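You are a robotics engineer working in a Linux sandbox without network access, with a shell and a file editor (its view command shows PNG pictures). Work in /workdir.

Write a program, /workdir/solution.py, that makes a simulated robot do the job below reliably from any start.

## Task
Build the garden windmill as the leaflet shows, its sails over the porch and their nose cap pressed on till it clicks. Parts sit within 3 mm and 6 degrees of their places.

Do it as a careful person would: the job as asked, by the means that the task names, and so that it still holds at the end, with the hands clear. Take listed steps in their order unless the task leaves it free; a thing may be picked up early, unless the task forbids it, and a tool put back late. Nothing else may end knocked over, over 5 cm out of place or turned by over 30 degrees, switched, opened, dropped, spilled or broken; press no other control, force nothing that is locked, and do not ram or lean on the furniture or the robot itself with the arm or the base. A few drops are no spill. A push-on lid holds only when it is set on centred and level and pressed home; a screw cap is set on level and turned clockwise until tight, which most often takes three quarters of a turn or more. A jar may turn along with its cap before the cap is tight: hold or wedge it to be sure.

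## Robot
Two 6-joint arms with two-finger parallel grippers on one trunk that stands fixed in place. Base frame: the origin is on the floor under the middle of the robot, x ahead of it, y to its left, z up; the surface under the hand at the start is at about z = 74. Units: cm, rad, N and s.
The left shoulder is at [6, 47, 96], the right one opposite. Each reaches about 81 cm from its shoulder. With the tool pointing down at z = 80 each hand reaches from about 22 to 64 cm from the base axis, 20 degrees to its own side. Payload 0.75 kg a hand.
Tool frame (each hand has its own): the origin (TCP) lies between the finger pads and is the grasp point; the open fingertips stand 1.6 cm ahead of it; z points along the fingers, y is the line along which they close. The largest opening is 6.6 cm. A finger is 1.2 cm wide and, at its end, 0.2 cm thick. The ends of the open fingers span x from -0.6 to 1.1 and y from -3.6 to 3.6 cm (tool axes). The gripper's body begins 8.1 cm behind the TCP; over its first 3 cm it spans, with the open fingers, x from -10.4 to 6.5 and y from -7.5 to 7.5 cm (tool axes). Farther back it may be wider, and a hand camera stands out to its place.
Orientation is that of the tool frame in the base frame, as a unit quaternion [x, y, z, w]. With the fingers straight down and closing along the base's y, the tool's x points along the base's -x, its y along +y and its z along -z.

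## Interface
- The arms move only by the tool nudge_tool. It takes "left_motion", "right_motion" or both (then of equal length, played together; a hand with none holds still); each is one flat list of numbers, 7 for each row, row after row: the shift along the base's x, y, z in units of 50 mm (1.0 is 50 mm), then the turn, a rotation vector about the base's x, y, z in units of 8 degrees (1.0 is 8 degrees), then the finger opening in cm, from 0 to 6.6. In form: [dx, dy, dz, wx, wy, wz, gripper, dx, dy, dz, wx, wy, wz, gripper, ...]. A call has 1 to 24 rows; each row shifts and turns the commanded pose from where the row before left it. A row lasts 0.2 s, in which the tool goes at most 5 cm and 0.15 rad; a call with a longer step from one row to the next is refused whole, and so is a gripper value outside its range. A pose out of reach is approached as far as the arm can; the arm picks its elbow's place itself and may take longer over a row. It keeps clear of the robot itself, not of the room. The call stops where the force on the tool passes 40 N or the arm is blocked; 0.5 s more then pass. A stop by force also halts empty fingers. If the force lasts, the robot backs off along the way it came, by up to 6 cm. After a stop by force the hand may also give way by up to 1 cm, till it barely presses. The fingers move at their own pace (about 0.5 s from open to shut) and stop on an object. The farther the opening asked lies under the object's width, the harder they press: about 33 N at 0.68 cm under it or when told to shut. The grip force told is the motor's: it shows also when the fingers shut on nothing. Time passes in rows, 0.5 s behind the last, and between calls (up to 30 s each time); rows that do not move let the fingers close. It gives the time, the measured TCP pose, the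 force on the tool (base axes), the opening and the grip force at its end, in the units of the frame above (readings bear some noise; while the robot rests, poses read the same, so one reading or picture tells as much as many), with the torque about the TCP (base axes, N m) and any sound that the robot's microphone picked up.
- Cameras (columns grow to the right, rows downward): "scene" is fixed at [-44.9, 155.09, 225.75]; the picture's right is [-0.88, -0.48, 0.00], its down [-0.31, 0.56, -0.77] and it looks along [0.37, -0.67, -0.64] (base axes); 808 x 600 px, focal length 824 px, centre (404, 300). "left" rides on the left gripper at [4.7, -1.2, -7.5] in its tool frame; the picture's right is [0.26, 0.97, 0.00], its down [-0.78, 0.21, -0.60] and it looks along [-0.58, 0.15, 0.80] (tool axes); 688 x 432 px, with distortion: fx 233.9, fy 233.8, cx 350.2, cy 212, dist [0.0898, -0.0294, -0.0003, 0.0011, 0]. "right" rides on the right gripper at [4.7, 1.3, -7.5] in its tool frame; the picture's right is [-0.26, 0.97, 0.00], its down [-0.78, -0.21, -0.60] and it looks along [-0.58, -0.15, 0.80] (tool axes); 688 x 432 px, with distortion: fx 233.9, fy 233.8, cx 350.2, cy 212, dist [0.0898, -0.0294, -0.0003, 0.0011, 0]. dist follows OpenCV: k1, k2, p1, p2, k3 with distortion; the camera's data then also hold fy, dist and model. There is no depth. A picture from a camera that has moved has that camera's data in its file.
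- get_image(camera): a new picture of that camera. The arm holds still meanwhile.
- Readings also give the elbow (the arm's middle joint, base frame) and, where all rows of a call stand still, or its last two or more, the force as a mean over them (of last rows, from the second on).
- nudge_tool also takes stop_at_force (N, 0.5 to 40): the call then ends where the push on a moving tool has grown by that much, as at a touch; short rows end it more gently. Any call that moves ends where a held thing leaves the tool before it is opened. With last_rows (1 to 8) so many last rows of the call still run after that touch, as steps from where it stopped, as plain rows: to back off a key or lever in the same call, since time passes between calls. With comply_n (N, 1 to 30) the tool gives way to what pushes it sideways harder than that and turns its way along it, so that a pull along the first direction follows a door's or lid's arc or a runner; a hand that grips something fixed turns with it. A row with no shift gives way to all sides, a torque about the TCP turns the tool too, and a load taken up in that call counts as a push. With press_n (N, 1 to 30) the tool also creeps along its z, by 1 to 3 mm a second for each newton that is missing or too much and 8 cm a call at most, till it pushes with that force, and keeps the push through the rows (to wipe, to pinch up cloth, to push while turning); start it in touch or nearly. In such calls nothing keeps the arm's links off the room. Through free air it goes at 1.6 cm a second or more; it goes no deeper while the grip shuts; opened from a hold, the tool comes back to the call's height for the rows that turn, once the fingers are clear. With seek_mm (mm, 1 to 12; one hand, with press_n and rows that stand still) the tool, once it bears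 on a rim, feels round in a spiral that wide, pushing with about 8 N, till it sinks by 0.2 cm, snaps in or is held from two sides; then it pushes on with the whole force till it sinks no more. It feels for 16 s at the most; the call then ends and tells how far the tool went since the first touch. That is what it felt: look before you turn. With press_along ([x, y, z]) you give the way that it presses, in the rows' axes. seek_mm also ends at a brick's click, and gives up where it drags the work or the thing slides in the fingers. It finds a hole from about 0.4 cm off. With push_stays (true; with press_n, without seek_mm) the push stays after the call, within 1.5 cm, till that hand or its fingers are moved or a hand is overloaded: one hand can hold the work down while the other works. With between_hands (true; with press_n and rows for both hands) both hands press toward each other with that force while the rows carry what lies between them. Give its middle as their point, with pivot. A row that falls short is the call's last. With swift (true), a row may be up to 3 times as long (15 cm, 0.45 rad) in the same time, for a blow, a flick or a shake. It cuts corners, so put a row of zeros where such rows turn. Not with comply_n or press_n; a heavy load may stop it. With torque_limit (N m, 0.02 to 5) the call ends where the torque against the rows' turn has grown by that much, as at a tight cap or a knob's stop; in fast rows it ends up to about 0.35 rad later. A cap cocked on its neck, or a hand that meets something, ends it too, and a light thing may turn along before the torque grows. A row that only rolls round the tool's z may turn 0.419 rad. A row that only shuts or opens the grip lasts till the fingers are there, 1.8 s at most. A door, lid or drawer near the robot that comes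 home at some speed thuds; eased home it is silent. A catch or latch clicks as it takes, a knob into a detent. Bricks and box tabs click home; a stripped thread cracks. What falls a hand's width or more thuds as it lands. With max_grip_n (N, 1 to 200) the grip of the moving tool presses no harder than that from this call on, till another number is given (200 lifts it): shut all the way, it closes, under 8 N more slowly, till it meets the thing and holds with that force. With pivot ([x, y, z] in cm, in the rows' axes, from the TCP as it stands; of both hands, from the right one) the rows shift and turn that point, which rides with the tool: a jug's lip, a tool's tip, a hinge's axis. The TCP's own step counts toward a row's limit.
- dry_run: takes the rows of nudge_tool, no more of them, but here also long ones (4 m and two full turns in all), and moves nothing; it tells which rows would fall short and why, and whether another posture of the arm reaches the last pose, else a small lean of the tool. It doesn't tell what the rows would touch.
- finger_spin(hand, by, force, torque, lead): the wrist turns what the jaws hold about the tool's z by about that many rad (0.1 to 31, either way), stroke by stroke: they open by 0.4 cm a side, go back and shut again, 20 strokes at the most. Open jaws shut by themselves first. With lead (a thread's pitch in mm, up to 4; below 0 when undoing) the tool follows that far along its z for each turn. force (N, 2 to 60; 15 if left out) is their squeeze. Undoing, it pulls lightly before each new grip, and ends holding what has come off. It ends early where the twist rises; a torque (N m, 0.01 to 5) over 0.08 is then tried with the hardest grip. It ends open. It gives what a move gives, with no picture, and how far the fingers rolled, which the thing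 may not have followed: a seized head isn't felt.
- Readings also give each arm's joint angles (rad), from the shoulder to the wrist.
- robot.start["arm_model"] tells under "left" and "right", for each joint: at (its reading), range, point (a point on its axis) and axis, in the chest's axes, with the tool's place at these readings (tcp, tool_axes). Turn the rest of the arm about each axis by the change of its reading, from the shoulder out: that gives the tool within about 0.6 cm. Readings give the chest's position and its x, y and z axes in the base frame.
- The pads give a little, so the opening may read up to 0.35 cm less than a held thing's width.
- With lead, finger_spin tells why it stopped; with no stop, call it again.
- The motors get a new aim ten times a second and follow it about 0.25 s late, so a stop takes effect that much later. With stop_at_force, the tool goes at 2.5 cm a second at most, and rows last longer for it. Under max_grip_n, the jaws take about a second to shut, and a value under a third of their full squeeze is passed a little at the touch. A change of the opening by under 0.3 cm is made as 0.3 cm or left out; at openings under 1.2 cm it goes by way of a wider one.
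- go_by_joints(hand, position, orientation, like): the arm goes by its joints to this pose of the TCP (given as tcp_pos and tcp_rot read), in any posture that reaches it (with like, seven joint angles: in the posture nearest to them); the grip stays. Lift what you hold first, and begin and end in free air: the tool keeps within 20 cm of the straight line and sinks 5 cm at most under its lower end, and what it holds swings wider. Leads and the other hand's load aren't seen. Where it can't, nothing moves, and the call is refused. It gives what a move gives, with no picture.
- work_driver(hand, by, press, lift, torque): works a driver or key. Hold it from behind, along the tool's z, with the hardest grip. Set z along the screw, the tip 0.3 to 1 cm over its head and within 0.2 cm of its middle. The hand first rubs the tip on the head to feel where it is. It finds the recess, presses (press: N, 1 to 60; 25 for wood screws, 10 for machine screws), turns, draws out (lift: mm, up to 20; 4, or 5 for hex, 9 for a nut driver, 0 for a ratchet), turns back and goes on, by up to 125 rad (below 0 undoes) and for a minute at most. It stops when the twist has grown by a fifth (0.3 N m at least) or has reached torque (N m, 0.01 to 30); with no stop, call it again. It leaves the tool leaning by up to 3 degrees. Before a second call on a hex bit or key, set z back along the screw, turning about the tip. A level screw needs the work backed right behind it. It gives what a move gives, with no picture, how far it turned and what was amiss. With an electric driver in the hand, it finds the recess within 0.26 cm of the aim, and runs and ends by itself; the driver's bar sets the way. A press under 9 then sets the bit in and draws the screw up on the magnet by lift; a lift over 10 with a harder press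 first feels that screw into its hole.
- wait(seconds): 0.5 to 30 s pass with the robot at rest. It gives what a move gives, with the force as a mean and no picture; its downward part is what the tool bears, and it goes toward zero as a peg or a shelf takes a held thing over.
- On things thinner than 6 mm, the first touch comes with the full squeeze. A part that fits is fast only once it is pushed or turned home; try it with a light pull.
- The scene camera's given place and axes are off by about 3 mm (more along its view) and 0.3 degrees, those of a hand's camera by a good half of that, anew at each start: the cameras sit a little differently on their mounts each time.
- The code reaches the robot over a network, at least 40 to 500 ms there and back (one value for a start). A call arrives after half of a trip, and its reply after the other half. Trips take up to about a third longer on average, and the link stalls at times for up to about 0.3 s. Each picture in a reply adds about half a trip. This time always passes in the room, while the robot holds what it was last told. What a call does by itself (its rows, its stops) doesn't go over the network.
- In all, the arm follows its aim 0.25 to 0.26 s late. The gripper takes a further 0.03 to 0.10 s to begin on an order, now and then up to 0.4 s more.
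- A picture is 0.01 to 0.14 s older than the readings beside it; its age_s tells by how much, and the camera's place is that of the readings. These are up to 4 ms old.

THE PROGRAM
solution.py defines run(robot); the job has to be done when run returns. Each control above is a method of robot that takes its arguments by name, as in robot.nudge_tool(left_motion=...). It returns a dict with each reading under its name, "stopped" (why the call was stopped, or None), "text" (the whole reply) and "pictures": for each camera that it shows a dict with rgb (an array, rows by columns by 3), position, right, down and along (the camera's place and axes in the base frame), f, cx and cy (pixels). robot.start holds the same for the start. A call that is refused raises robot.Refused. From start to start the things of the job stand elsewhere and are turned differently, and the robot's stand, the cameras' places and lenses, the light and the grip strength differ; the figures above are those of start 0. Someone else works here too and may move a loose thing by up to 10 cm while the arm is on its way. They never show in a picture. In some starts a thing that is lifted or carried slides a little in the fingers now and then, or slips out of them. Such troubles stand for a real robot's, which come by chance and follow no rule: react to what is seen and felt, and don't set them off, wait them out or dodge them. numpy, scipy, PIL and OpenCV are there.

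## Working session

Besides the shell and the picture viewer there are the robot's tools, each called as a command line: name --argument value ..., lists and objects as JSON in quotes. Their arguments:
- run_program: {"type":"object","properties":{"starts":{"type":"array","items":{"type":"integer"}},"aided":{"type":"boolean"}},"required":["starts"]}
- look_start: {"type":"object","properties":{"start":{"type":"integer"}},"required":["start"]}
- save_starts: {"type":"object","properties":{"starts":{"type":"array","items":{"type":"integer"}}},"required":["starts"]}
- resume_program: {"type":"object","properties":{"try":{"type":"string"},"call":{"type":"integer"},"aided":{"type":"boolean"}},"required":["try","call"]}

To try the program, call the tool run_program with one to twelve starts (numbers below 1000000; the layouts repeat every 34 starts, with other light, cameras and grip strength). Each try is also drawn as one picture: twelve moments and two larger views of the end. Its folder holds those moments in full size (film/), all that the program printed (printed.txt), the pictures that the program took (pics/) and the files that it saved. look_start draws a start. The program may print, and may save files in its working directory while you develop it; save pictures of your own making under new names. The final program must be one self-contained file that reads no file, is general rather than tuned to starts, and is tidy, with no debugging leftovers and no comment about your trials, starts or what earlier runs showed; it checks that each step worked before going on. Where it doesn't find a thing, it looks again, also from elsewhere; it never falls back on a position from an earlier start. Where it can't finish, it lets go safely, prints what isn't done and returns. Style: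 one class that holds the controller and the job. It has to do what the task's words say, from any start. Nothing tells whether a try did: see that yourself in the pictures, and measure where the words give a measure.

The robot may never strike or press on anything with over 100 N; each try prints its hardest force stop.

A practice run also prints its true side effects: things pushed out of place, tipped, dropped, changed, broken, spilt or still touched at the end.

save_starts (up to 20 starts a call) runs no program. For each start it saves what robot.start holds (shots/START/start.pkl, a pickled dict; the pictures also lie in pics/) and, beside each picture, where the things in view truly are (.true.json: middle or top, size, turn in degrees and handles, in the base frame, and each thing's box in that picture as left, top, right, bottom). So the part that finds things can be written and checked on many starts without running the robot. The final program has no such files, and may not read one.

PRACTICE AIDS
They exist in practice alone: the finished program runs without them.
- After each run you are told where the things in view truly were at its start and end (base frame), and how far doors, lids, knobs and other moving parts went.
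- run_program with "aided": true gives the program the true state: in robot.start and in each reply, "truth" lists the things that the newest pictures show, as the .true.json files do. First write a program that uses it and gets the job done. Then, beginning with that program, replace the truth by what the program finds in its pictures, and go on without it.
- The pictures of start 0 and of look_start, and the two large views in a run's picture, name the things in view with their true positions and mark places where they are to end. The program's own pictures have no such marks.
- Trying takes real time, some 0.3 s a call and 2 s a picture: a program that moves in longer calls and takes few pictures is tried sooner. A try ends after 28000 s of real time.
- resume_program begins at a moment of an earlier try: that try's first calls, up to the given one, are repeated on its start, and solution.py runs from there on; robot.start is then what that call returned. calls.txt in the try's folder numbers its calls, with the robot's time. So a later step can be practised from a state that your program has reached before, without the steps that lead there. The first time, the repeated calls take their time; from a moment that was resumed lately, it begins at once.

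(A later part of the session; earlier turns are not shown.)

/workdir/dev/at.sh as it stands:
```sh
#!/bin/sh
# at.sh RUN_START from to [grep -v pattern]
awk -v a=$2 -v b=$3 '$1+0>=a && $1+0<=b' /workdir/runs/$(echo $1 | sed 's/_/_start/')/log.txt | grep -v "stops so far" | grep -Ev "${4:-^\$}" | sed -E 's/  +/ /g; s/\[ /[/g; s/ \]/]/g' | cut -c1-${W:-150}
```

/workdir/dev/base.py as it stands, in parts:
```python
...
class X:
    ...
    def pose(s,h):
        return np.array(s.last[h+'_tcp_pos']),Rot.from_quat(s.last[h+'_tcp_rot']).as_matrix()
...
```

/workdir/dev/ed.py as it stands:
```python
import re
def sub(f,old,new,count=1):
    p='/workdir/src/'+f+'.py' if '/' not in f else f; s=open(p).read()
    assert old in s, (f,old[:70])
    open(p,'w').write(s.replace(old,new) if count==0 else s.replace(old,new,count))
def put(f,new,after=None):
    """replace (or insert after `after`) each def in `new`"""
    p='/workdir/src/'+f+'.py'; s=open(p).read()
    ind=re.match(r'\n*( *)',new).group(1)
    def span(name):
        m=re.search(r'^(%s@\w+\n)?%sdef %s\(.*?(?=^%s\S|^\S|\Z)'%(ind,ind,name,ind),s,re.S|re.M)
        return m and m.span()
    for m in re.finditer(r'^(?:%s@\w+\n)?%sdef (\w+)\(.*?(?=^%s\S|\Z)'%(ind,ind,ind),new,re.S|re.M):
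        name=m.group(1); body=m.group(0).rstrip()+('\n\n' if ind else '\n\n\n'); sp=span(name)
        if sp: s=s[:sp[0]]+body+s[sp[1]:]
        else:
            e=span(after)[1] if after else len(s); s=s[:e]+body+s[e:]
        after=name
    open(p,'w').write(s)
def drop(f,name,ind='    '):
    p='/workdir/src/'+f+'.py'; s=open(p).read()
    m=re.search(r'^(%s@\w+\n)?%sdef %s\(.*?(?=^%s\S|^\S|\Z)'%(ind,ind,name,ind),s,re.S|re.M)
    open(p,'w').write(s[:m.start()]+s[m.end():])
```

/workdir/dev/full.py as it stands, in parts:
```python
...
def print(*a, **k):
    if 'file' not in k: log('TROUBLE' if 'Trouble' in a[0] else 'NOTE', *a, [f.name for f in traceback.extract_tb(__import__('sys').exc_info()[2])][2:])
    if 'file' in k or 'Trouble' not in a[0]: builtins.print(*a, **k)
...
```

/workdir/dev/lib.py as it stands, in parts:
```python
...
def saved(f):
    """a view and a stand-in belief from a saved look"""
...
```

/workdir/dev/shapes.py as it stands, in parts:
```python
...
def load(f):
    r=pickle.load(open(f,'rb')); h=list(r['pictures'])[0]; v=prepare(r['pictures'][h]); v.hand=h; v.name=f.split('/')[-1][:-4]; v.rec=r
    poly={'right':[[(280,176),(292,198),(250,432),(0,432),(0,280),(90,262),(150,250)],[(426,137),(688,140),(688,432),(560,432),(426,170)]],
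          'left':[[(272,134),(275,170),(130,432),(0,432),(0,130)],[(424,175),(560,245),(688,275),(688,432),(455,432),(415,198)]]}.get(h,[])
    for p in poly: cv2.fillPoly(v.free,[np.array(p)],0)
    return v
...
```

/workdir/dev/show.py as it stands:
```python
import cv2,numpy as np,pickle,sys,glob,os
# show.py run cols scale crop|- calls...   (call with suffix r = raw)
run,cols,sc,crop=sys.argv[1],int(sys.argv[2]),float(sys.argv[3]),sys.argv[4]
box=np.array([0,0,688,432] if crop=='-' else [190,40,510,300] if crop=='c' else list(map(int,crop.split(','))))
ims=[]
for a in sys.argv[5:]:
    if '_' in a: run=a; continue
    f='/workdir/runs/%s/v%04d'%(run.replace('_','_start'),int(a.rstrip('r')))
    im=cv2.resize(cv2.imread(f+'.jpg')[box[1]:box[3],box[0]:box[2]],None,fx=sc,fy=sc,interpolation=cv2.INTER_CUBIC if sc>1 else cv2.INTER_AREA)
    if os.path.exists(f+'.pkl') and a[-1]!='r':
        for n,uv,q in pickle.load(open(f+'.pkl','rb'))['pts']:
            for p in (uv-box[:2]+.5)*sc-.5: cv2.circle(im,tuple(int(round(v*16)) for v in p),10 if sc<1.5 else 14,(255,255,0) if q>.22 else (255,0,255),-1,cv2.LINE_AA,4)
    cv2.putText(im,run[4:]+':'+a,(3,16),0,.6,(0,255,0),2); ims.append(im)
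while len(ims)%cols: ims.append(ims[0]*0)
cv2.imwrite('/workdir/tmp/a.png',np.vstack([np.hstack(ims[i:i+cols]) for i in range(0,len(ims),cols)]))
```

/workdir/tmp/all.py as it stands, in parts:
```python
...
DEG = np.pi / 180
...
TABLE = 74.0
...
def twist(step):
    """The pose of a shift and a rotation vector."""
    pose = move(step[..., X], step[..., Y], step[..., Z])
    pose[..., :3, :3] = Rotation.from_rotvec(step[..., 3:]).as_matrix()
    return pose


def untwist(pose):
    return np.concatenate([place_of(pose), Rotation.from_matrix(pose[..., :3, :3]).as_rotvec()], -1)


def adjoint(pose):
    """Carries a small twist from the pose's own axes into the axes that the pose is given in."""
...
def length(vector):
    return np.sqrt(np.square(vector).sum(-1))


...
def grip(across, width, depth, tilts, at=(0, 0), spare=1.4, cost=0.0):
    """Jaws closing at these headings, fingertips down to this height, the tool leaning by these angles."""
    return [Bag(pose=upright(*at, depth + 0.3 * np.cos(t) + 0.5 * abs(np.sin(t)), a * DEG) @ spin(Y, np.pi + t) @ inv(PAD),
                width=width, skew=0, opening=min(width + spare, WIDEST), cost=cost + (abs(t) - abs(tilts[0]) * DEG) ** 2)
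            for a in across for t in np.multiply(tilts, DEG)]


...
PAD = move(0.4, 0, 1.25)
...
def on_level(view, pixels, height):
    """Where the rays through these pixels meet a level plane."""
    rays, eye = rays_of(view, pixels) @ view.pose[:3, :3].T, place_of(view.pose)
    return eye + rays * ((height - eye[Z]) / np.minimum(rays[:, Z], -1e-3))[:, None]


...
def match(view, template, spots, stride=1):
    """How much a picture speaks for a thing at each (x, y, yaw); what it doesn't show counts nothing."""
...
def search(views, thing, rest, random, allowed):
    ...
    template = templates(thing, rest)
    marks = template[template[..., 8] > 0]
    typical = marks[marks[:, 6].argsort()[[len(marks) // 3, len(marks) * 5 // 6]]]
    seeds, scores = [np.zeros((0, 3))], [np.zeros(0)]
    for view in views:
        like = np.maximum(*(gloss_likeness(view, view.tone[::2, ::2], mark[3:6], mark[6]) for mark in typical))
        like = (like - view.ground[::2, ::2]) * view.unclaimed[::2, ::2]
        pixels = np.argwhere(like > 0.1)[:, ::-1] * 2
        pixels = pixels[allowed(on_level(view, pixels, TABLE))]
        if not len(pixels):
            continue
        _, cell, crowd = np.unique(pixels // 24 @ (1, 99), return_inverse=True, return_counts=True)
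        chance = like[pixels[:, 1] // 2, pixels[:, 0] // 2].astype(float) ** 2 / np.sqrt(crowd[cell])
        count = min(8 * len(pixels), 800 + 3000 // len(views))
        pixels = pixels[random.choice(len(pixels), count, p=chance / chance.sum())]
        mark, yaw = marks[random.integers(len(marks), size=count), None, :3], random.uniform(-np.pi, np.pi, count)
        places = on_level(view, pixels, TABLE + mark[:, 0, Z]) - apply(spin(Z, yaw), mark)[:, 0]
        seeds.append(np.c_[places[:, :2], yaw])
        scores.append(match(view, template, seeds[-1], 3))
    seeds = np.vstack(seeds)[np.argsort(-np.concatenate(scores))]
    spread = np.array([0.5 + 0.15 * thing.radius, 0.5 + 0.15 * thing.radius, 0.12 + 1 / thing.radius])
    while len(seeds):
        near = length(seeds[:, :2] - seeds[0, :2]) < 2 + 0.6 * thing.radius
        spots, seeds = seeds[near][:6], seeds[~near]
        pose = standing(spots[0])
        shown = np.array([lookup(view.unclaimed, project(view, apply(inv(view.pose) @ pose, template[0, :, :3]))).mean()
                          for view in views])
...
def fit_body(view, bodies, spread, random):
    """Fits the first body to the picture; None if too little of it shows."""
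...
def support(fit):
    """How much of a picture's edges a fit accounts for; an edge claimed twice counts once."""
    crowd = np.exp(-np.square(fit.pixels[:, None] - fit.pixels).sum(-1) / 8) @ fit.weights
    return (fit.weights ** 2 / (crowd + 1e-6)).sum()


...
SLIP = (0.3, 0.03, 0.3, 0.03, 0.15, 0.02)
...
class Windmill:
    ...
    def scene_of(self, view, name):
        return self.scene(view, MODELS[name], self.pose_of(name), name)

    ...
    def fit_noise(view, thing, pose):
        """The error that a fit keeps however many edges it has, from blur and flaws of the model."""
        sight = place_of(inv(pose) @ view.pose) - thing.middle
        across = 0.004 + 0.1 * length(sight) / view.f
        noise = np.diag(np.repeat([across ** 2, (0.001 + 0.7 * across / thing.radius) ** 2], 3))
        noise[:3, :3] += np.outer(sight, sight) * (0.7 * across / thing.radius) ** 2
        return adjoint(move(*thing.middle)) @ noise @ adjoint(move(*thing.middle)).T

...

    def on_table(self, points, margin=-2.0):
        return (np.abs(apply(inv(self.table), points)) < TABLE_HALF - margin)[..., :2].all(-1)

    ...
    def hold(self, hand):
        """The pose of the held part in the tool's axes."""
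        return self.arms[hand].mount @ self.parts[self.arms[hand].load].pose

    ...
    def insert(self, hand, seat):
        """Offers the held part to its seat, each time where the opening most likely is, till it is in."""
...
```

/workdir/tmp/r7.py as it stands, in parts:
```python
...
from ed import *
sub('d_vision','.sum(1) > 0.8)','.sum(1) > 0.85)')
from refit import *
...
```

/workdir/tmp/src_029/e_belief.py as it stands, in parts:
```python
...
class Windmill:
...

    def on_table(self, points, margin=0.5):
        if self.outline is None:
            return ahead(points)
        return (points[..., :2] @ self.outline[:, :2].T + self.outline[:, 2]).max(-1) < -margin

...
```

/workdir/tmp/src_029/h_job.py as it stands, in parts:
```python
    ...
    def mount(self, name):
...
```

View /workdir/tmp/a.png

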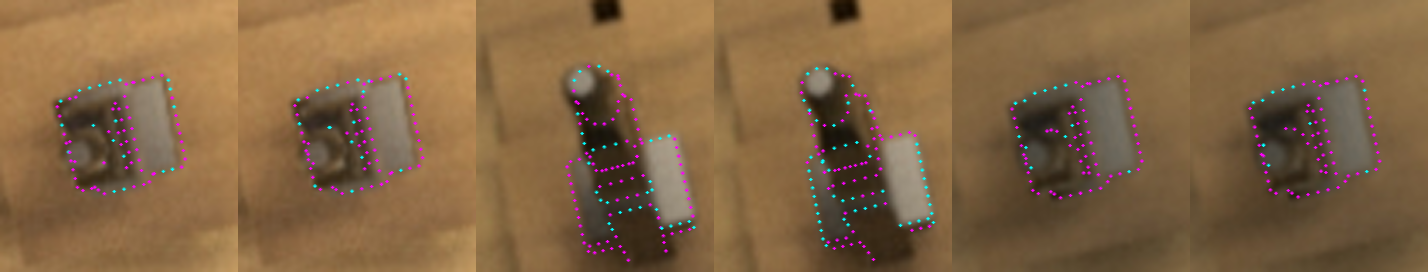

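```bash
cd /workdir && cat tmp/det.txt | cut -c1-200; cat > tmp/d1.py <<'E'
import sys; sys.path.insert(0,'/workdir/dev')
from lib import *
import itertools
for s in range(36,48):
    rows=[]
    for f in sorted(glob.glob(f'/workdir/runs/036_start{s}/v*.pkl')):
        d=pickle.load(open(f,'rb')); a=d['arm']
        if a.load:
            q={n:q for n,_,q in d['pts']}.get(a.load,0); hold=a.mount@inv(d['pose'])@d['parts'][a.load]
            rows.append((a.load,round(np.arcsin(a.grip.pose[Z,X])/DEG),a.grip.width,int(f[-8:-4]),q,untwist(inv(PAD)@hold@a.grip.pose@PAD)))
    for k,g in itertools.groupby(rows,lambda r:r[:3]):
        g=list(g); q=[r[4] for r in g]; sl=g[-1][5]
        if min(q)<.3 or length(sl[:3])>.45 or length(sl[3:])>.12 or k[0]=='shaft': print(s,k,g[0][3],len(g),'q',round(min(q),2),round(np.median(q),2),'slid',sl[[0,2,3,4]])
E
python tmp/d1.py
```

```text
36 ('railing 1', -40, 0.5) 199 12 q 0.24 0.32 slid [-0.14  0.06 -0.06 -0.06]
36 ('railing 8', 20, 0.5) 243 11 q 0.27 0.34 slid [-0.03 -0.14  0.03 -0.01]
36 ('railing 2', -20, 0.5) 283 6 q 0.15 0.21 slid [ 0.   -0.11 -0.01  0.01]
36 ('railing 7', -10, 0.5) 310 22 q 0.19 0.28 slid [ 0.04 -0.1   0.02  0.06]
36 ('railing 6', 0, 0.5) 431 9 q 0.25 0.29 slid [-0.01 -0.1   0.04  0.01]
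36 ('railing 4', 0, 0.5) 466 6 q 0.24 0.3 slid [ 0.   -0.12  0.01  0.  ]
36 ('medium', -20, 3.0) 557 5 q 0.36 0.39 slid [ 0.13  0.44  0.   -0.03]
36 ('shaft', -20, 0.8) 688 52 q 0.1 0.16 slid [0.37 0.31 0.12 0.27]
38 ('railing 2', -30, 0.5) 276 10 q 0.12 0.36 slid [ 0.53 -0.22  0.03  0.16]
38 ('shaft', 40, 0.8) 606 5 q 0.3 0.5 slid [-0.02 -0.02  0.01  0.  ]
38 ('cream', 10, 2.8) 698 21 q 0.25 0.42 slid [ 0.18 -0.29 -0.01  0.56]
39 ('railing 5', -10, 0.5) 349 5 q 0.2 0.3 slid [ 0.08 -0.1   0.    0.01]
39 ('railing 6', 0, 0.5) 401 8 q 0.27 0.34 slid [-0.07 -0.15  0.   -0.  ]
39 ('large', 10, 3.0) 458 6 q 0.48 0.5 slid [-0.06  0.56  0.   -0.  ]
39 ('shaft', 30, 0.8) 615 5 q 0.35 0.45 slid [ 0.04 -0.1   0.01 -0.  ]
39 ('roof', -40, 5.8) 647 19 q 0.01 0.18 slid [ 1.35  0.67 -0.02  0.81]
41 ('railing 1', -10, 0.5) 454 7 q 0.24 0.31 slid [ 0.07 -0.05  0.01 -0.  ]
41 ('railing 5', -10, 0.5) 483 6 q 0.25 0.3 slid [ 0.02 -0.    0.01  0.  ]
41 ('railing 8', 0, 0.5) 519 7 q 0.26 0.3 slid [ 0.07 -0.05  0.03 -0.  ]
41 ('railing 6', 10, 0.5) 548 17 q 0.3 0.42 slid [-0.05  0.42  0.   -0.01]
42 ('porch', 20, 2.6) 139 116 q 0.33 0.64 slid [ 0.39 -2.18  0.03 -0.05]
42 ('railing 8', -20, 0.5) 957 22 q 0.16 0.26 slid [ 0.12 -0.09  0.02 -0.09]
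42 ('railing 4', -20, 0.5) 1040 18 q 0.17 0.27 slid [ 0.16 -0.25  0.   -0.02]
42 ('railing 7', 10, 0.5) 1112 10 q 0.2 0.32 slid [-0.13  0.45  0.03  0.03]
42 ('railing 5', -10, 0.5) 1150 7 q 0.24 0.28 slid [ 0.13 -0.09  0.01  0.  ]
42 ('railing 6', 0, 0.5) 1178 21 q 0.22 0.27 slid [-0.07 -0.13  0.02  0.14]
42 ('shaft', 30, 0.8) 1467 11 q 0.32 0.44 slid [-0.02  0.01  0.01  0.01]
42 ('roof', -50, 5.8) 1552 3 q 0.28 0.32 slid [ 0.38  0.46 -0.    0.06]
42 ('cream', 10, 2.8) 1579 18 q 0.35 0.43 slid [-0.2   0.15  0.03 -0.23]
43 ('railing 2', -40, 0.5) 294 6 q 0.19 0.22 slid [ 0.16 -0.06  0.01 -0.  ]
43 ('railing 3', -30, 0.5) 322 13 q 0.16 0.23 slid [-0.19 -0.04 -0.06 -0.17]
43 ('railing 3', -10, 0.5) 381 8 q 0.18 0.23 slid [ 0.04  0.   -0.04  0.01]
43 ('railing 3', -10, 0.5) 484 8 q 0.17 0.3 slid [ 0.05 -0.01 -0.   -0.  ]
43 ('railing 1', -10, 0.5) 518 6 q 0.16 0.24 slid [ 0.12 -0.01  0.01  0.  ]
43 ('railing 5', -10, 0.5) 680 5 q 0.14 0.25 slid [ 0.08 -0.    0.    0.  ]
43 ('floor', 40, 3.7) 847 4 q 0.45 0.48 slid [0.14 0.2  0.15 0.01]
43 ('shaft', 30, 0.8) 915 3 q 0.28 0.29 slid [ 0.03 -0.11  0.01 -0.01]
43 ('roof', 0, 5.8) 939 6 q 0.3 0.35 slid [ 0.04 -0.01 -0.    0.04]
44 ('railing 8', -30, 0.5) 239 7 q 0.26 0.34 slid [-0.02  0.03 -0.05 -0.03]
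44 ('railing 7', -10, 0.5) 267 6 q 0.15 0.24 slid [-0.09 -0.27 -0.02  0.  ]
44 ('railing 6', -10, 0.5) 322 8 q 0.21 0.28 slid [ 0.13 -0.05  0.01  0.01]
44 ('railing 3', -20, 0.5) 387 18 q 0.17 0.27 slid [-0.01  0.1  -0.01  0.09]
44 ('railing 5', 0, 0.5) 462 8 q 0.22 0.28 slid [-0.12  0.07  0.02  0.01]
44 ('shaft', 40, 0.8) 651 4 q 0.26 0.36 slid [ 0.01 -0.07 -0.   -0.  ]
44 ('finial', 30, 1.4) 716 4 q 0.25 0.28 slid [-0.07 -0.01  0.02  0.01]
45 ('railing 1', -30, 0.5) 185 7 q 0.23 0.29 slid [ 0.43 -0.15 -0.03  0.09]
45 ('railing 8', -20, 0.5) 214 10 q 0.24 0.35 slid [ 0.15 -0.15 -0.02  0.04]
45 ('railing 2', -10, 0.5) 252 7 q 0.14 0.21 slid [-0.07 -0.15 -0.    0.  ]
45 ('railing 3', -30, 0.5) 315 9 q 0.24 0.31 slid [ 0.31 -0.1  -0.02  0.15]
45 ('railing 6', -10, 0.5) 349 7 q 0.25 0.28 slid [ 0.26 -0.21 -0.01  0.12]
45 ('railing 4', -10, 0.5) 377 8 q 0.22 0.32 slid [ 0.44  0.05 -0.05  0.14]
45 ('shaft', 40, 0.8) 581 3 q 0.28 0.45 slid [ 0.03 -0.03 -0.01 -0.  ]
45 ('cream', 10, 2.8) 643 19 q 0.29 0.39 slid [-0.01 -0.04 -0.01  0.35]
46 ('porch', -20, 1.85) 38 3 q 0.28 0.37 slid [ 0.2   0.02 -0.02  0.01]
46 ('railing 2', -40, 0.5) 738 7 q 0.21 0.27 slid [ 0.35 -0.29  0.02  0.06]
46 ('railing 2', -20, 0.5) 776 5 q 0.16 0.21 slid [-0.12 -0.07 -0.06 -0.  ]
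46 ('railing 7', 0, 0.5) 863 6 q 0.26 0.33 slid [-0.08 -0.15  0.02 -0.  ]
46 ('shaft', -10, 0.8) 1177 4 q 0.39 0.43 slid [-0.07 -0.08 -0.   -0.01]
46 ('roof', -40, 5.8) 1206 9 q 0.25 0.3 slid [ 0.21 -0.11  0.    0.01]
46 ('red', 40, 2.8) 1369 4 q 0.51 0.52 slid [-0.07  0.06  0.12 -0.01]
46 ('red', 10, 2.8) 1393 17 q 0.34 0.38 slid [ 0.08 -0.33  0.    0.47]
47 ('railing 1', -20, 5.4) 308 6 q 0.27 0.38 slid [0.04 0.03 0.01 0.  ]
47 ('railing 3', -10, 0.5) 416 6 q 0.24 0.29 slid [ 0.05 -0.02  0.01  0.  ]
```

```bash
cd /workdir && W=125 dev/at.sh 036_38 698 845 "look" | cut -c1-125 | head -70
```

```text
698 held 2.74 [0.06 -0. -0.12 -0. 0. 0.]
709 hover [0. 0. 3.55] [0.04 0.04 3.53 0. -0. 0.] [-0.03 -0.03 0.01]
710 lower [-0.01 -0.02 3.27 0. -0. -0.] [0. 0. 0.]
713 lower [-0.04 -0.07 3. -0. 0. 0.01] [0.01 -0. -0.01]
716 lower [0.09 0.08 2.69 0. -0. 0.] [0.02 0. -0.02]
719 lower [-0.02 0.02 2.46 0. -0. 0.] [0.01 0. -0.02]
722 lower [0.02 0.06 2.21 0. -0. 0.] [0.01 0. -0.02]
725 lower [-0.06 0.07 1.98 0. -0. 0.] [-0.02 0.01 -0.04]
728 lower [-0.08 0.03 1.71 -0. 0. -0.] [0.01 0. -0.05]
731 lower [0.07 0.05 1.38 0. 0. 0.01] [0.01 -0. -0.06]
734 lower [0.06 0.02 1.16 -0. 0. 0.] [-0.01 -0. -0.06]
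737 lower [0.08 0.02 0.99 0. 0.01 0.01] [-0.01 -0. -0.06]
740 lower [0.09 -0.01 0.88 0. 0.01 -0.] [0. -0.01 -0.05]
743 lower [0.09 0.03 0.76 -0. 0.02 0.] [-0.01 0. -0.05]
745 upset cream 0.30 [-0.02 -0.01 -0.03 -0. 0.06 -0.] 80.59 62.09
746 lower [0.08 0.04 0.55 0. 0.06 0.01] [-0.02 0.02 -0.06]
748 upset cream 0.30 [-0.04 -0. 0.01 0. 0.07 0.] 70.87 49.95
749 lower [0.06 0.03 0.43 0. 0.07 0.01] [-0.01 0.01 -0.06]
752 upset cream 0.30 [-0.07 -0. 0.03 0. 0.08 -0.] 43.70 7.97
752 lower [0.05 -0.02 0.29 0. 0.09 0.] [-0.01 0. -0.05]
754 upset cream 0.30 [-0.08 -0. 0. -0. 0.08 -0.] 66.11 49.30
755 lower [0.04 -0.04 0.18 -0. 0.09 -0.] [-0.01 0.01 -0.06]
757 upset cream 0.30 [-0.12 0.02 0.08 -0. 0.1 -0.01] 67.53 43.58
758 lower [0.01 -0.02 0.15 -0. 0.1 -0.] [0. 0. -0.07]
760 upset cream 0.30 [-0.09 -0. 0.03 -0.01 0.11 -0.] 65.66 36.73
761 lower [-0.08 0.02 0.05 0. 0.09 0.01] [0.14 0.02 -0.14]
767 left cream True [0.03 -0.01 0.03 0.03 0.07 -0.]
767 ===== red cpu 96
767 plan red to shaft skew 0.00 right 0.20 2.80 -0.17
775 at grip [-0.18 -0.12 -0.1 0. -0. -0.]
778 held 2.71 [0.16 0.01 0.05 0. 0. 0.]
789 hover [0. 0. 2.35] [0.08 -0.1 2.35 -0.01 0. 0.01] [-0.04 0.03 0.]
793 hover [0. 0. 2.35] [0.02 -0.06 2.33 -0.01 0. 0.] [-0.05 0.03 0.02]
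797 hover [0. 0. 2.35] [0.04 -0.05 2.38 -0. 0. 0.01] [-0.07 0.05 0.01]
798 lower [-0.03 0.01 2.14 -0. 0. 0.] [0. 0. -0.]
801 lower [0.05 0.02 1.86 -0. 0. 0.] [-0.01 -0.01 -0.01]
804 lower [0.01 -0.01 1.61 -0. -0. 0.] [-0.01 0. -0.01]
807 lower [0.02 -0.02 1.29 0. -0. 0.] [-0. 0. -0.02]
810 lower [0.01 -0.01 0.97 -0. -0. 0.] [-0.02 -0.01 -0.02]
813 lower [-0.01 -0.03 0.7 -0. -0. 0.] [0. 0. -0.02]
816 lower [-0.02 -0.05 0.41 -0. -0. 0.] [0.01 0.01 -0.02]
819 lower [-0.02 -0.08 0.16 0. -0. 0.] [-0. 0.01 -0.04]
822 lower [-0. -0.31 0.08 0.08 -0. 0.01] [0.01 0.19 -0.21]
825 lower [0.01 -0.23 0.12 0.08 -0.01 0.] [0.16 -0.03 -0.57]
831 left red True [-0. 0.01 0.32 0.07 0. 0.]
838 review red 2
838 TROUBLE Trouble with the red: the red does not sit right. ['advance', '<genexpr>', 'carry', 'deliver', 'confirm']
842 review red 2
842 ===== red cpu 111
842 plan red to shaft skew 0.00 right 0.18 2.80 -0.34
```

```bash
cd /workdir && python dev/show.py 036_38 3 1.1 130,0,570,330 739 740 751 752 760 761; cat tmp/det.txt | cut -c1-200
```

```text
(no output)
```

View /workdir/tmp/a.png

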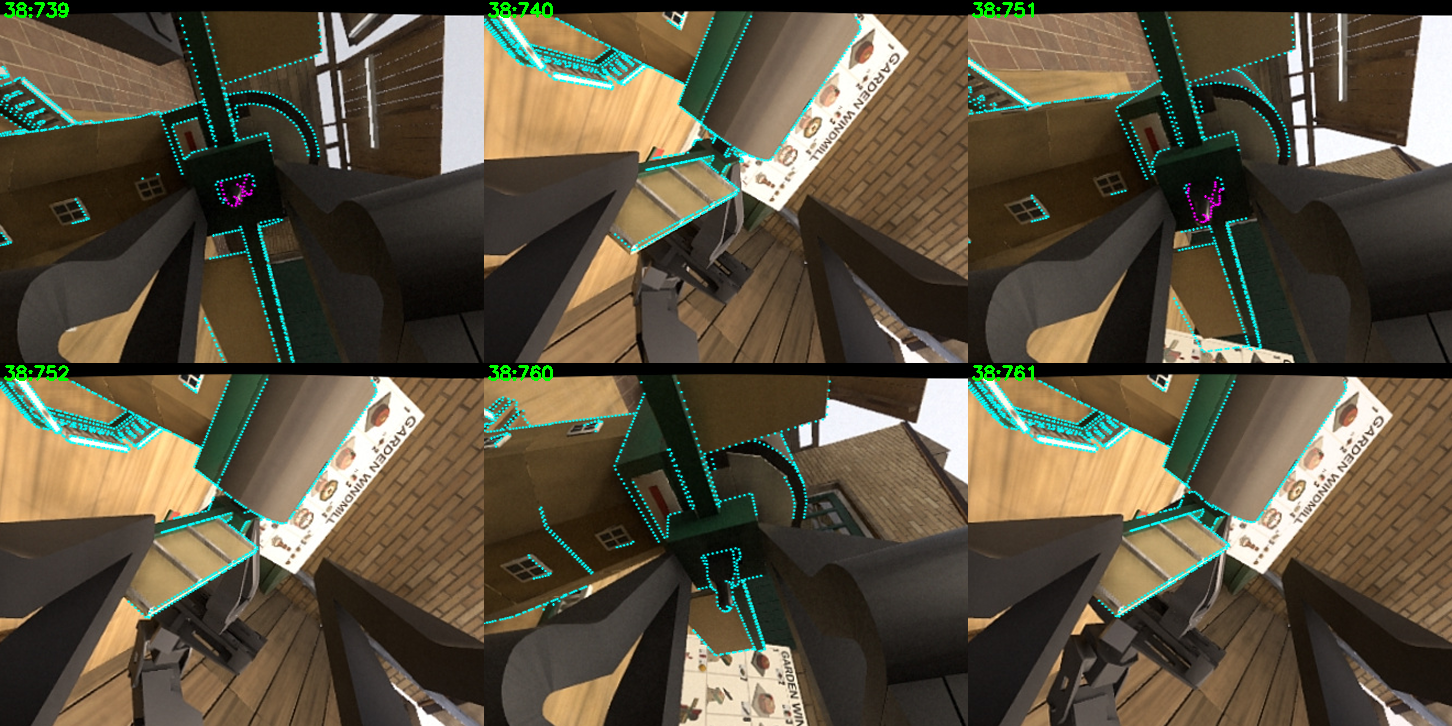

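```bash
cd /workdir && cat tmp/det.txt | cut -c1-200; W=140 dev/at.sh 036_36 682 700; python dev/show.py 036_36 4 0.9 150,0,550,330 688 691 693 695
```

```text
18 8.4 ['porch [ 0.1 -0.3  0. ] -180']
24 10.6 ['no rack', 'porch [0.1 0.1 0. ] -180']
28 10.2 ['lying']
red      [0.7  0.36 0.52] worst [ 0.59  0.29  0.45 33.  ] [ 0.63  0.3   0.48 23.  ] false [0.34 0.07 0.31 2.  ] [0.36 0.08 0.32 8.  ]
leaflet  [0.97 0.44 0.77] worst [ 0.55  0.36  0.37 19.  ] [ 0.63  0.39  0.44 21.  ] false [ 1.07  0.45  0.84 32.  ] [ 1.07  0.46  0.84 31.  ]
deck     [0.57 0.32 0.41] worst [0.43 0.25 0.31 7.  ] [ 0.48  0.28  0.34 28.  ] false [0. 0. 0. 0.] [ 0.04  0.02  0.03 20.  ]
rack     [0.72 0.4  0.53] worst [0.6  0.28 0.46 0.  ] [0.6  0.39 0.41 6.  ] false [ 0.18  0.12  0.12 32.  ] [0.18 0.12 0.12 9.  ]
cream    [0.83 0.38 0.64] worst [ 0.76  0.37  0.58 25.  ] [ 0.77  0.31  0.61 28.  ] false [0.38 0.11 0.33 0.  ] [ 0.39  0.17  0.3  29.  ]
floor    [0.65 0.24 0.52] worst [ 0.54  0.17  0.45 25.  ] [0.56 0.23 0.44 6.  ] false [0.16 0.08 0.12 9.  ] [ 0.16  0.04  0.14 31.  ]
large    [0.74 0.25 0.62] worst [ 0.6  0.2  0.5 12. ] [ 0.63  0.24  0.51 25.  ] false [ 0.38  0.15  0.3  11.  ] [0.39 0.25 0.26 5.  ]
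medium   [0.75 0.24 0.62] worst [0.62 0.17 0.54 7.  ] [0.65 0.21 0.55 0.  ] false [0.42 0.22 0.31 3.  ] [0.44 0.26 0.31 5.  ]
small    [0.73 0.25 0.59] worst [ 0.62  0.23  0.5  24.  ] [0.62 0.22 0.51 0.  ] false [0.24 0.19 0.15 8.  ] [ 0.28  0.3   0.13 28.  ]
roof     [0.79 0.46 0.56] worst [0.67 0.39 0.48 6.  ] [ 0.71  0.43  0.5  26.  ] false [ 0.45  0.4   0.25 13.  ] [ 0.5   0.5   0.25 31.  ]
block    [0.57 0.22 0.47] worst [ 0.46  0.18  0.37 23.  ] [0.47 0.19 0.38 6.  ] false [ 0.31  0.09  0.27 31.  ] [0.32 0.05 0.3  9.  ]
porch    [0.62 0.29 0.48] worst [0.37 0.21 0.27 0.  ] [0.44 0.16 0.35 6.  ] false [ 0.23  0.12  0.17 31.  ] [ 0.27  0.08  0.22 11.  ]
finial   [0.58 0.33 0.43] worst [0.38 0.16 0.3  6.  ] [0.39 0.23 0.28 3.  ] false [ 0.17  0.01  0.17 10.  ] [ 0.46  0.28  0.32 28.  ]
nose     [0.63 0.32 0.48] worst [0.37 0.03 0.35 0.  ] [ 0.45  0.21  0.34 29.  ] false [0.08 0.01 0.07 9.  ] [ 0.1   0.08  0.06 16.  ]
foot [(0, 1), (0, 3), (1, 0)] deck [(1, 0), (1, 1), (1, 2)] porch [(0, 0), (0, 1), (0, 2)] floor [(1, 0), (1, 1), (1, 2)] roof [(0, 2), (0, 3), (0, 9)] large [(1, 0), (1, 1), (1, 2)] medium [(1, 0), (
682 look right cre:68 roo:55 red:38 blo:70 sha:41
685 look right cre:57 blo:73 sha:39 roo:56 red:31
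685 at grip [-0.03 -0.04 -0.02 0. -0. -0.]
688 look right cre:68 blo:64 roo:61 sha:11
688 held 0.53 [0.05 -0. 0.03 0. 0. 0.]
691 look right flo:37 rac:28 foo:45 dec:26 rai8:60 sha:19
695 look right flo:43 rac:26 foo:43 rai8:52 dec:24 sha:21
695 hover [0. 0. 1.05] [-0.07 0.09 1.18 0. -0.01 0.] [0.04 -0.06 -0.09]
698 look right flo:41 rac:21 foo:43 rai8:48 dec:23 sha:19
698 hover [0. 0. 1.05] [0.03 -0.04 1.02 0. -0.01 -0.] [0.03 -0.03 -0.09]
699 lower [0.05 -0.03 0.92 0. -0. 0.] [0. 0. 0.]
700 lower [0.12 -0.04 0.71 0.01 -0. 0.] [0. 0. 0.][ WARN:0@0.023] global loadsave.cpp:275 findDecoder imread_('/workdir/runs/036_start36/v0693.jpg'): can't open/read file: check file path/integrity
Traceback (most recent call last):
  File "/workdir/dev/show.py", line 9, in <module>
    im=cv2.resize(cv2.imread(f+'.jpg')[box[1]:box[3],box[0]:box[2]],None,fx=sc,fy=sc,interpolation=cv2.INTER_CUBIC if sc>1 else cv2.INTER_AREA)
                  ~~~~~~~~~~~~~~~~~~~~^^^^^^^^^^^^^^^^^^^^^^^^^^^^^
TypeError: 'NoneType' object is not subscriptable
```

View /workdir/tmp/a.png

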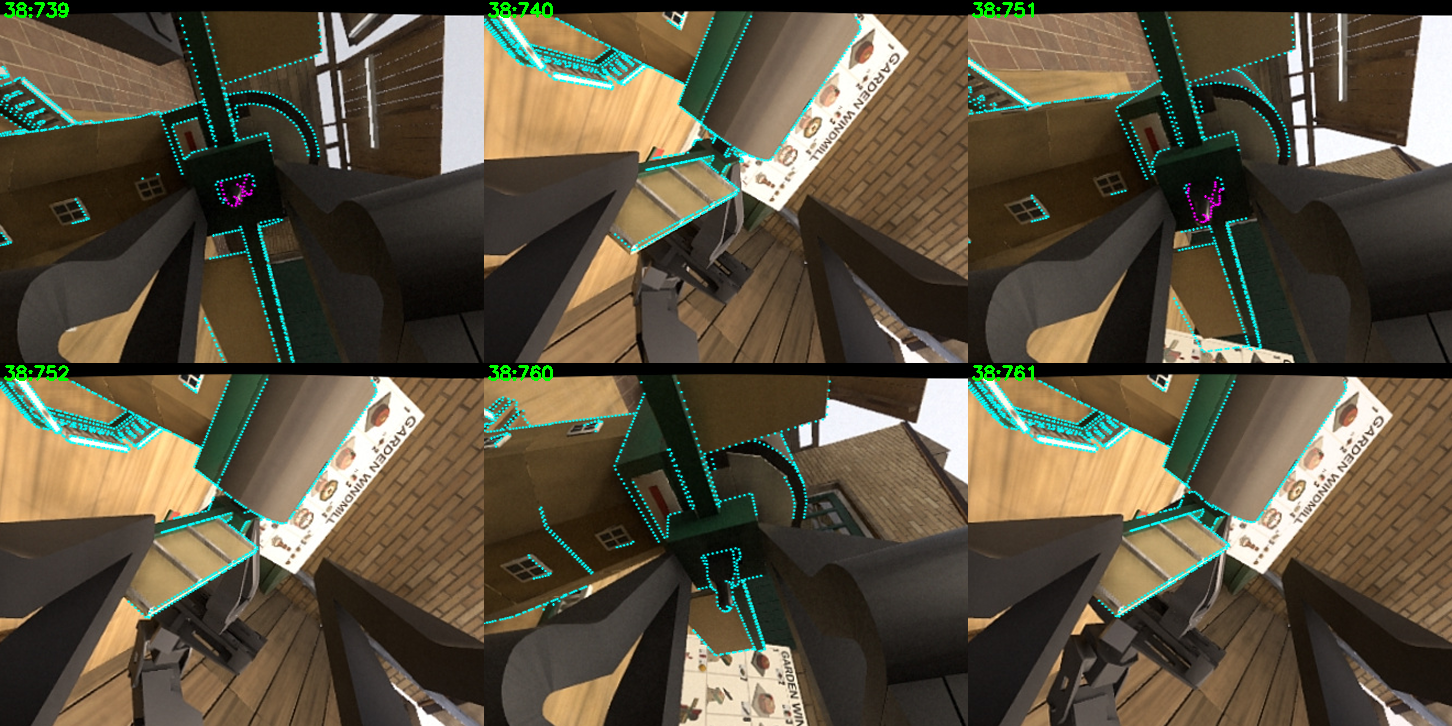

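```bash
cd /workdir && python dev/det.py 24 rack | cut -c1-100; cp tmp/a.png tmp/b.png; python dev/show.py 036_36 4 0.9 150,0,550,330 685 688 691 695; python -c "
import cv2,numpy as np
a=cv2.imread('tmp/a.png');b=cv2.imread('tmp/b.png');b=cv2.resize(b,(a.shape[1],b.shape[0]*a.shape[1]//b.shape[1]),interpolation=cv2.INTER_AREA);cv2.imwrite('tmp/a.png',np.vstack([a,b]))"
```

```text
   24 rack [ 81.98  67.18 166.72   0.13   0.02   1.  ]
   24 rack [  93.64   36.49 -167.5     0.11    0.06    1.  ]
   24 rack [  25.36  -54.09 -170.49    0.12    0.09    1.  ]
   24 rack [ 67.11  65.5  -74.79   0.12   0.08   1.  ]
   24 rack [ 92.82  37.46 105.6    0.11   0.1    1.  ]
   24 rack [ 49.83  68.42 -34.41   0.11   0.02   1.  ]
   24 rack [ 56.45  69.3  -49.56   0.13   0.02   1.  ]
   24 rack [ 21.27 -32.95   7.66   0.11   0.07   1.  ]
   24 rack [ 89.73  51.15 -78.57   0.11   0.11   1.  ]
   24 rack [ 40.88  60.68 145.8    0.1    0.02   1.  ]
24 9.8 ['no rack', 'porch [0.1 0.1 0. ] -180']
```

View /workdir/tmp/a.png

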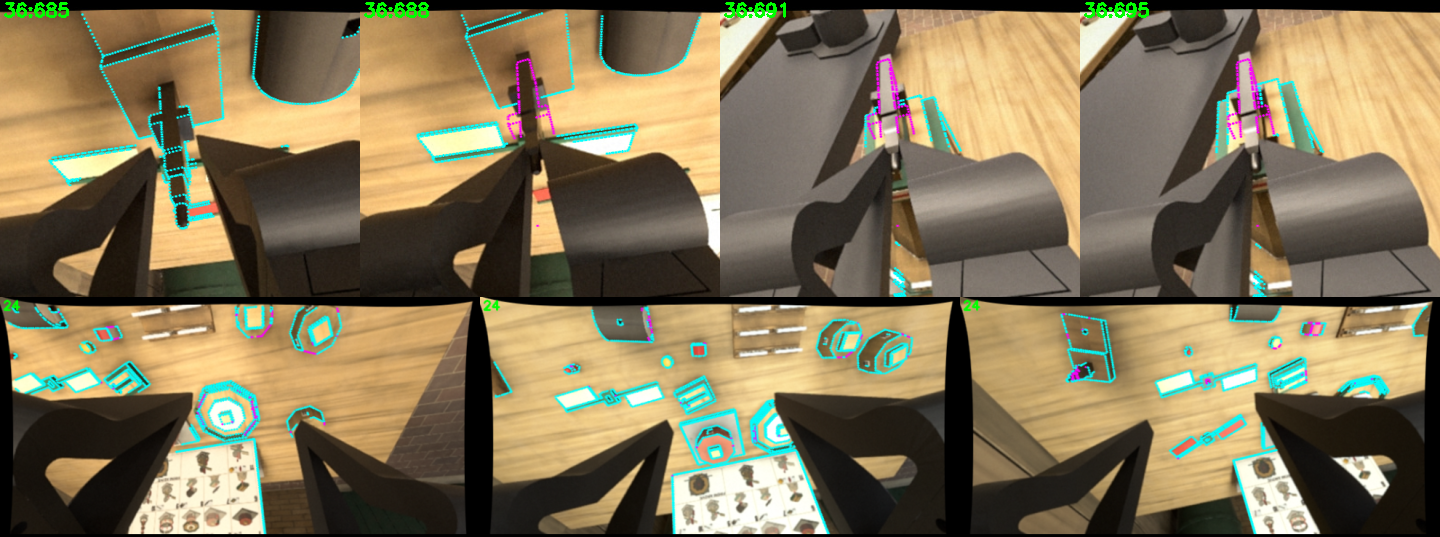

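```bash
cd /workdir && cat > tmp/e1.py <<'E'
import sys; sys.path.insert(0,'/workdir/dev')
from ed import *
sub('d_vision','pixels = pixels[allowed(on_level(view, pixels, TABLE))]','pixels = pixels[allowed(on_level(view, pixels, TABLE + marks[:, Z].mean()))]')
sub('d_vision','scores.append(match(view, template, seeds[-1], 3))','scores.append(np.where(allowed(places), match(view, template, seeds[-1], 3), -1))')
sub('e_belief','def on_table(self, points, margin=-2.0)','def on_table(self, points, margin=0.5)')
E
python tmp/e1.py; cat > tmp/d2.py <<'E'
import sys; sys.path.insert(0,'/workdir/dev')
from lib import *
from multiprocessing import Pool
def one(f):
    w,v=saved(f); n=v.arm.load; v.free=v.whole; t=time.time()
    (thing,pose),*others=w.scene_of(v,n); axes=inv(v.arm.mount@pose)@PAD
    root=adjoint(axes)*SLIP; noise=w.fit_noise(v,thing,v.parts[n])
    f0=fit_body(v,[(thing,pose)]+others,noise+.01*root@root.T,w.random); res=[]
    for step in 3*w.random.normal(size=(40,6))*SLIP*(1,0,1,0,.6,0):
        jump=axes@twist(step)@inv(axes); root=adjoint(inv(jump)@axes)*SLIP
        fit=fit_body(v,[(thing,pose@jump)]+others,noise+root@root.T,w.random)
        if fit: res.append((support(fit)*fit.quality,support(fit),fit.quality,untwist(inv(axes)@jump@twist(fit.step)@axes)[[0,2,4]]))
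    b=max(res,key=lambda r:r[0])
    return f[-12:-4],n,np.array([support(f0),f0.quality]),np.array(b[1:3]),b[3],round(time.time()-t,1)
fs=[]
for f in sorted(glob.glob('/workdir/runs/036_*/v*.pkl')):
    d=pickle.load(open(f,'rb')); a=d['arm']
    if a.load and 0<{n:q for n,_,q in d['pts']}.get(a.load,0)<(.22 if 'rail' in a.load else .3): fs.append(f)
print(len(fs))
for r in Pool(2).map(one,fs[::4]): print(*r)
E
python tmp/d2.py
```

```text
149
36/v0292 railing 2 [8.6  0.14] [19.7   0.31] [ 0.14 -0.06 -0.07] 1.0
36/v0371 railing 7 [15.29  0.19] [27.66  0.3 ] [0.   0.34 0.11] 0.9
36/v0695 shaft [19.55  0.2 ] [43.39  0.47] [ 0.77  2.31 -0.08] 1.0
36/v0714 shaft [13.92  0.13] [47.34  0.44] [1.18 2.11 0.07] 1.1
36/v0737 shaft [13.73  0.13] [46.63  0.43] [1.18 2.15 0.07] 1.1
36/v0759 shaft [15.07  0.14] [48.02  0.45] [1.18 2.13 0.07] 1.1
36/v0783 shaft [14.02  0.13] [48.08  0.45] [1.18 2.14 0.07] 1.0
36/v0806 shaft [14.75  0.13] [49.79  0.45] [1.19 2.13 0.08] 1.0
36/v0823 shaft [1.06 0.01] [46.52  0.41] [ 1.21  1.58 -0.08] 1.1
36/v0849 shaft [4.1  0.03] [47.36  0.45] [ 1.37  1.33 -0.05] 1.1
36/v0875 shaft [2.15 0.02] [54.37  0.49] [1.39 1.54 0.05] 1.1
36/v0888 shaft [2.14 0.01] [41.31  0.33] [1.66 1.04 0.05] 0.7
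36/v0904 shaft [2.29 0.02] [44.97  0.42] [1.33 1.24 0.12] 0.8
36/v0920 shaft [2.77 0.02] [43.49  0.38] [1.31 1.22 0.08] 0.8
36/v0936 shaft [4.06 0.03] [44.03  0.35] [1.28 1.19 0.06] 0.8
38/v0300 railing 2 [9.05 0.13] [29.75  0.32] [-0.34 -0.16 -0.18] 1.1
39/v0360 railing 5 [11.57  0.19] [19.14  0.29] [ 0.12 -0.32  0.04] 0.8
39/v0673 roof [20.02  0.1 ] [52.89  0.27] [-0.04  0.03  0.14] 1.3
39/v0691 roof [38.21  0.2 ] [41.21  0.21] [-0.08 -0.04 -0.02] 1.0
39/v0709 roof [37.32  0.19] [37.95  0.2 ] [-0.04  0.    0.02] 1.0
39/v0733 roof [12.73  0.07] [26.63  0.12] [ 0.54 -0.73  0.05] 1.0
42/v0986 railing 8 [13.74  0.18] [23.38  0.34] [0.09 0.58 0.07] 1.0
42/v1058 railing 4 [14.82  0.18] [24.77  0.34] [0.06 0.54 0.14] 1.0
42/v1073 railing 4 [14.65  0.17] [23.21  0.31] [0.03 0.55 0.13] 1.0
42/v1552 roof [77.96  0.42] [78.07  0.43] [-0.01 -0.   -0.  ] 1.0
43/v0335 railing 3 [9.86 0.14] [21.02  0.27] [ 0.2  -0.25  0.05] 0.9
43/v0348 railing 3 [15.01  0.16] [18.95  0.31] [ 1.26  1.58 -0.18] 0.9
43/v0410 railing 3 [15.78  0.17] [13.33  0.15] [ 0.22 -0.76 -0.06] 0.9
43/v0504 railing 3 [11.02  0.17] [19.02  0.22] [ 0.97 -0.06 -0.07] 0.8
43/v0689 railing 5 [9.   0.15] [21.69  0.3 ] [0.1  0.84 0.23] 0.9
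43/v0946 roof [54.26  0.34] [55.96  0.35] [-0.03  0.02 -0.  ] 1.8
44/v0413 railing 3 [16.56  0.2 ] [21.99  0.29] [0.1  0.18 0.08] 0.9
44/v0718 finial [8.5  0.33] [8.79 0.41] [ 0.02 -0.04  0.01] 0.4
45/v0261 railing 2 [19.61  0.22] [17.59  0.39] [ 0.38  2.35 -0.24] 0.8
45/v0581 shaft [15.03  0.27] [16.47  0.28] [ 0.03 -0.07 -0.  ] 0.6
46/v0753 railing 2 [12.27  0.19] [20.52  0.28] [-0.21  0.05 -0.07] 1.1
46/v0784 railing 2 [8.48 0.15] [10.7   0.42] [1.1  1.49 0.14] 0.9
46/v1234 roof [77.14  0.37] [79.52  0.38] [-0.  0. -0.] 1.3
```

```bash
cd /workdir && python dev/show.py 036_36 6 2.4 290,70,390,230 292r 292 036_42 986r 986 1058r 1058 036_43 689r 689 036_38 300r 300 036_45 261r 261
```

```text
(no output)
```

View /workdir/tmp/a.png

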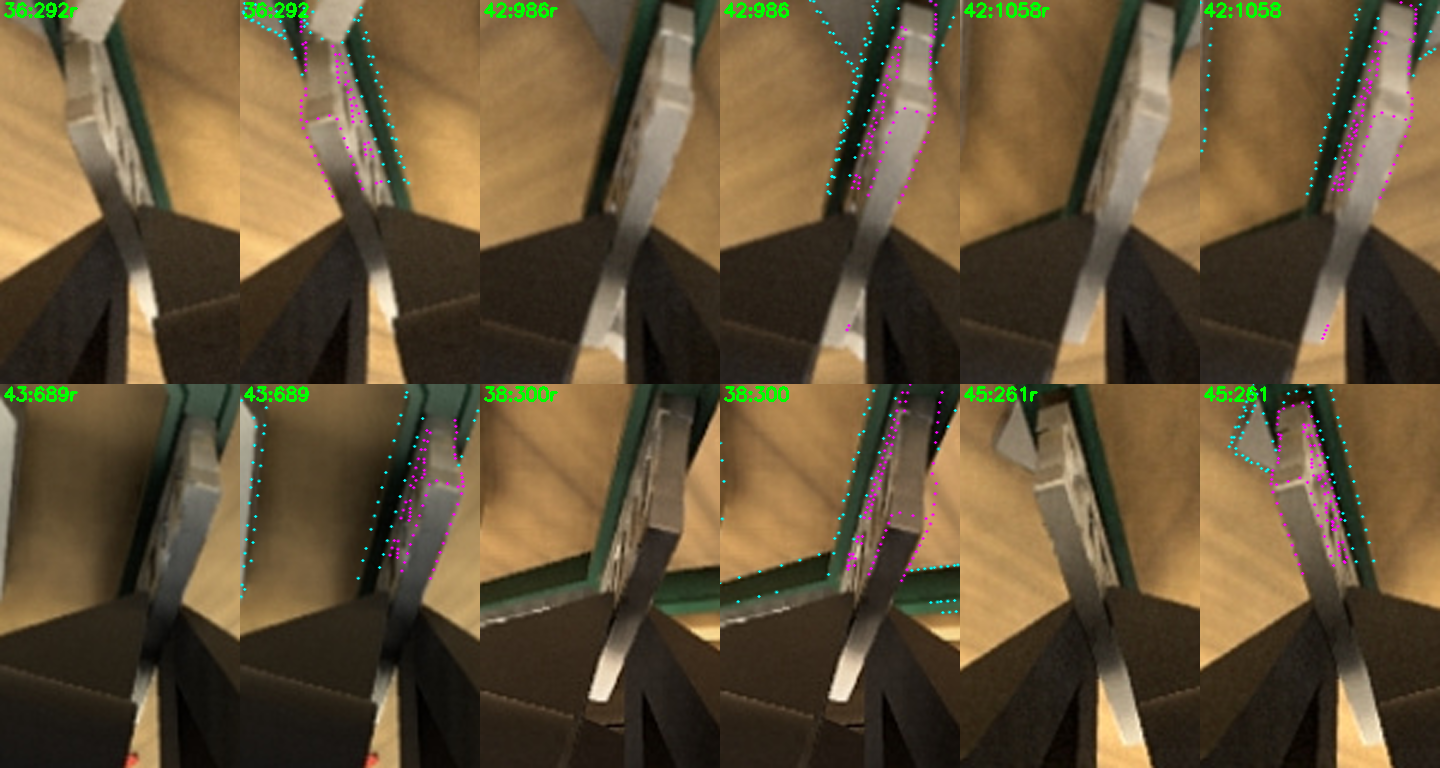

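```bash
cd /workdir && grep -h "TROUBLE.*passed its" runs/036_start*/log.txt | sed -E 's/(^[0-9]+).*(at [0-9]+ N).*(\[.*\])/\1 \2 \3/'; W=130 dev/at.sh 036_42 436 446 "NOTE|TROUB"; W=130 dev/at.sh 036_42 795 802 "NOTE|TROUB"; W=130 dev/at.sh 036_47 226 240 "NOTE"; W=130 dev/at.sh 036_46 1272 1292 "NOTE|look"
```

```text
945 at 45 N ['deliver', 'insert', 'hover', 'poise', 'edge', 'edge_to', 'set_aim']
446 at 47 N ['advance', '<genexpr>', 'carry', 'deliver', 'insert', 'hover', 'poise', 'edge', 'edge_to', 'set_aim']
748 at 48 N ['advance', '<genexpr>', 'carry', 'deliver', 'insert', 'hover', 'poise', 'edge', 'edge_to', 'set_aim']
437 look right foo:56 flo:35 roo:83 nos:14 por:71
441 upset porch 1 [-0.03 -0.29 1.26 -0.02 0.02 0.] 35.08 0.91
441 look right foo:47 flo:38 nos:14 por:73
441 hover [0. 0. 0.75] [0.36 0.58 4.48 0.01 -0. -0.] [-0.15 -0.15 -0.15]
444 upset porch 1 [-0. -0.59 0.88 -0.06 -0.03 -0.01] 27.54 4.49
444 look right foo:51 flo:38 nos:29 por:65
444 hover [0. 0. 0.75] [0.37 0.02 4.45 -0.02 -0.05 -0.01] [-0.3 -0.3 -0.3]
797 look left rac:43 lar:68 rai8:50 rai6:47 rai5:59 rai7:60 rai3:49 sma:78 med:60 rai4:26 dec:52
800 look left dec:53 rac:37 lar:71 rai8:42 rai7:55 rai6:40 rai5:49 med:57
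800 at grip [0.43 -0.89 -1.21 0.04 0.01 -0.]
226 look left dec:56 rac:36 rai1:57 rai3:44 foo:46 rai5:16 rai2:53 rai4:31 rai6:49
226 at grip [0. -0.09 0.07 0. 0. -0.]
229 look left rac:46 med:81 foo:41 rai3:56 rai1:50 rai5:65 rai7:71 rai8:52 rai6:50 dec:53
229 held 2.94 [-0.03 0.01 -0.08 -0. -0. 0.]
231 look left rac:38 rai7:55 cre:80 rai8:37 dec:55
233 look left rac:40 rai7:54 cre:81 rai8:39 dec:55
234 look right flo:41 foo:22 por:32 dec:49
234 TROUBLE Trouble with the deck: the foot is not where it was. ['advance', '<genexpr>', 'carry', 'deliver', 'watch']
237 look left rac:37 rai8:52 cre:82 rai7:75 dec:55
237 held 2.94 [-0.02 0.01 -0.08 0. -0. 0.]
239 look left rac:45 foo:37 rai1:58 rai3:57 rai5:61 med:83 rai7:65 rai6:47 rai8:55 dec:55
1272 lower [-0.07 -0.12 1.02 -0. 0. 0.] [-0. 0. 0.]
1273 lower [-0.04 -0.03 1. 0. 0. 0.] [-0. 0. 0.]
1274 lower [0.13 0.04 0.49 0. 0. -0.] [-0. 0. 0.]
1275 lower [0.12 0.26 0.21 0. -0. 0.] [-0. 0. 0.]
1276 lower [0.16 0.38 -0.04 0. 0. 0.] [-0. 0. 0.]
1277 lower [0.14 0.59 -0.06 0.01 0. -0.] [-0. 0. 0.]
1278 lower [0.14 0.83 -0.15 0.01 -0. -0.] [-0. 0. 0.]
1283 left finial False [-0. -0. -0. 0. -0. 0.]
1285 upset finial 1 [0.25 0.75 -0.2 0.01 -0.05 0.02] 10.58 6.77
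1287 review finial 2
1287 TROUBLE Trouble with the cream: the finial does not sit right. ['advance', 'set_aside', 'carry', 'deliver', 'confirm']
1291 review finial 2
1291 ===== cream cpu 134
1291 plan cream to shaft skew 0.00 right 0.18 2.80 -0.00
```

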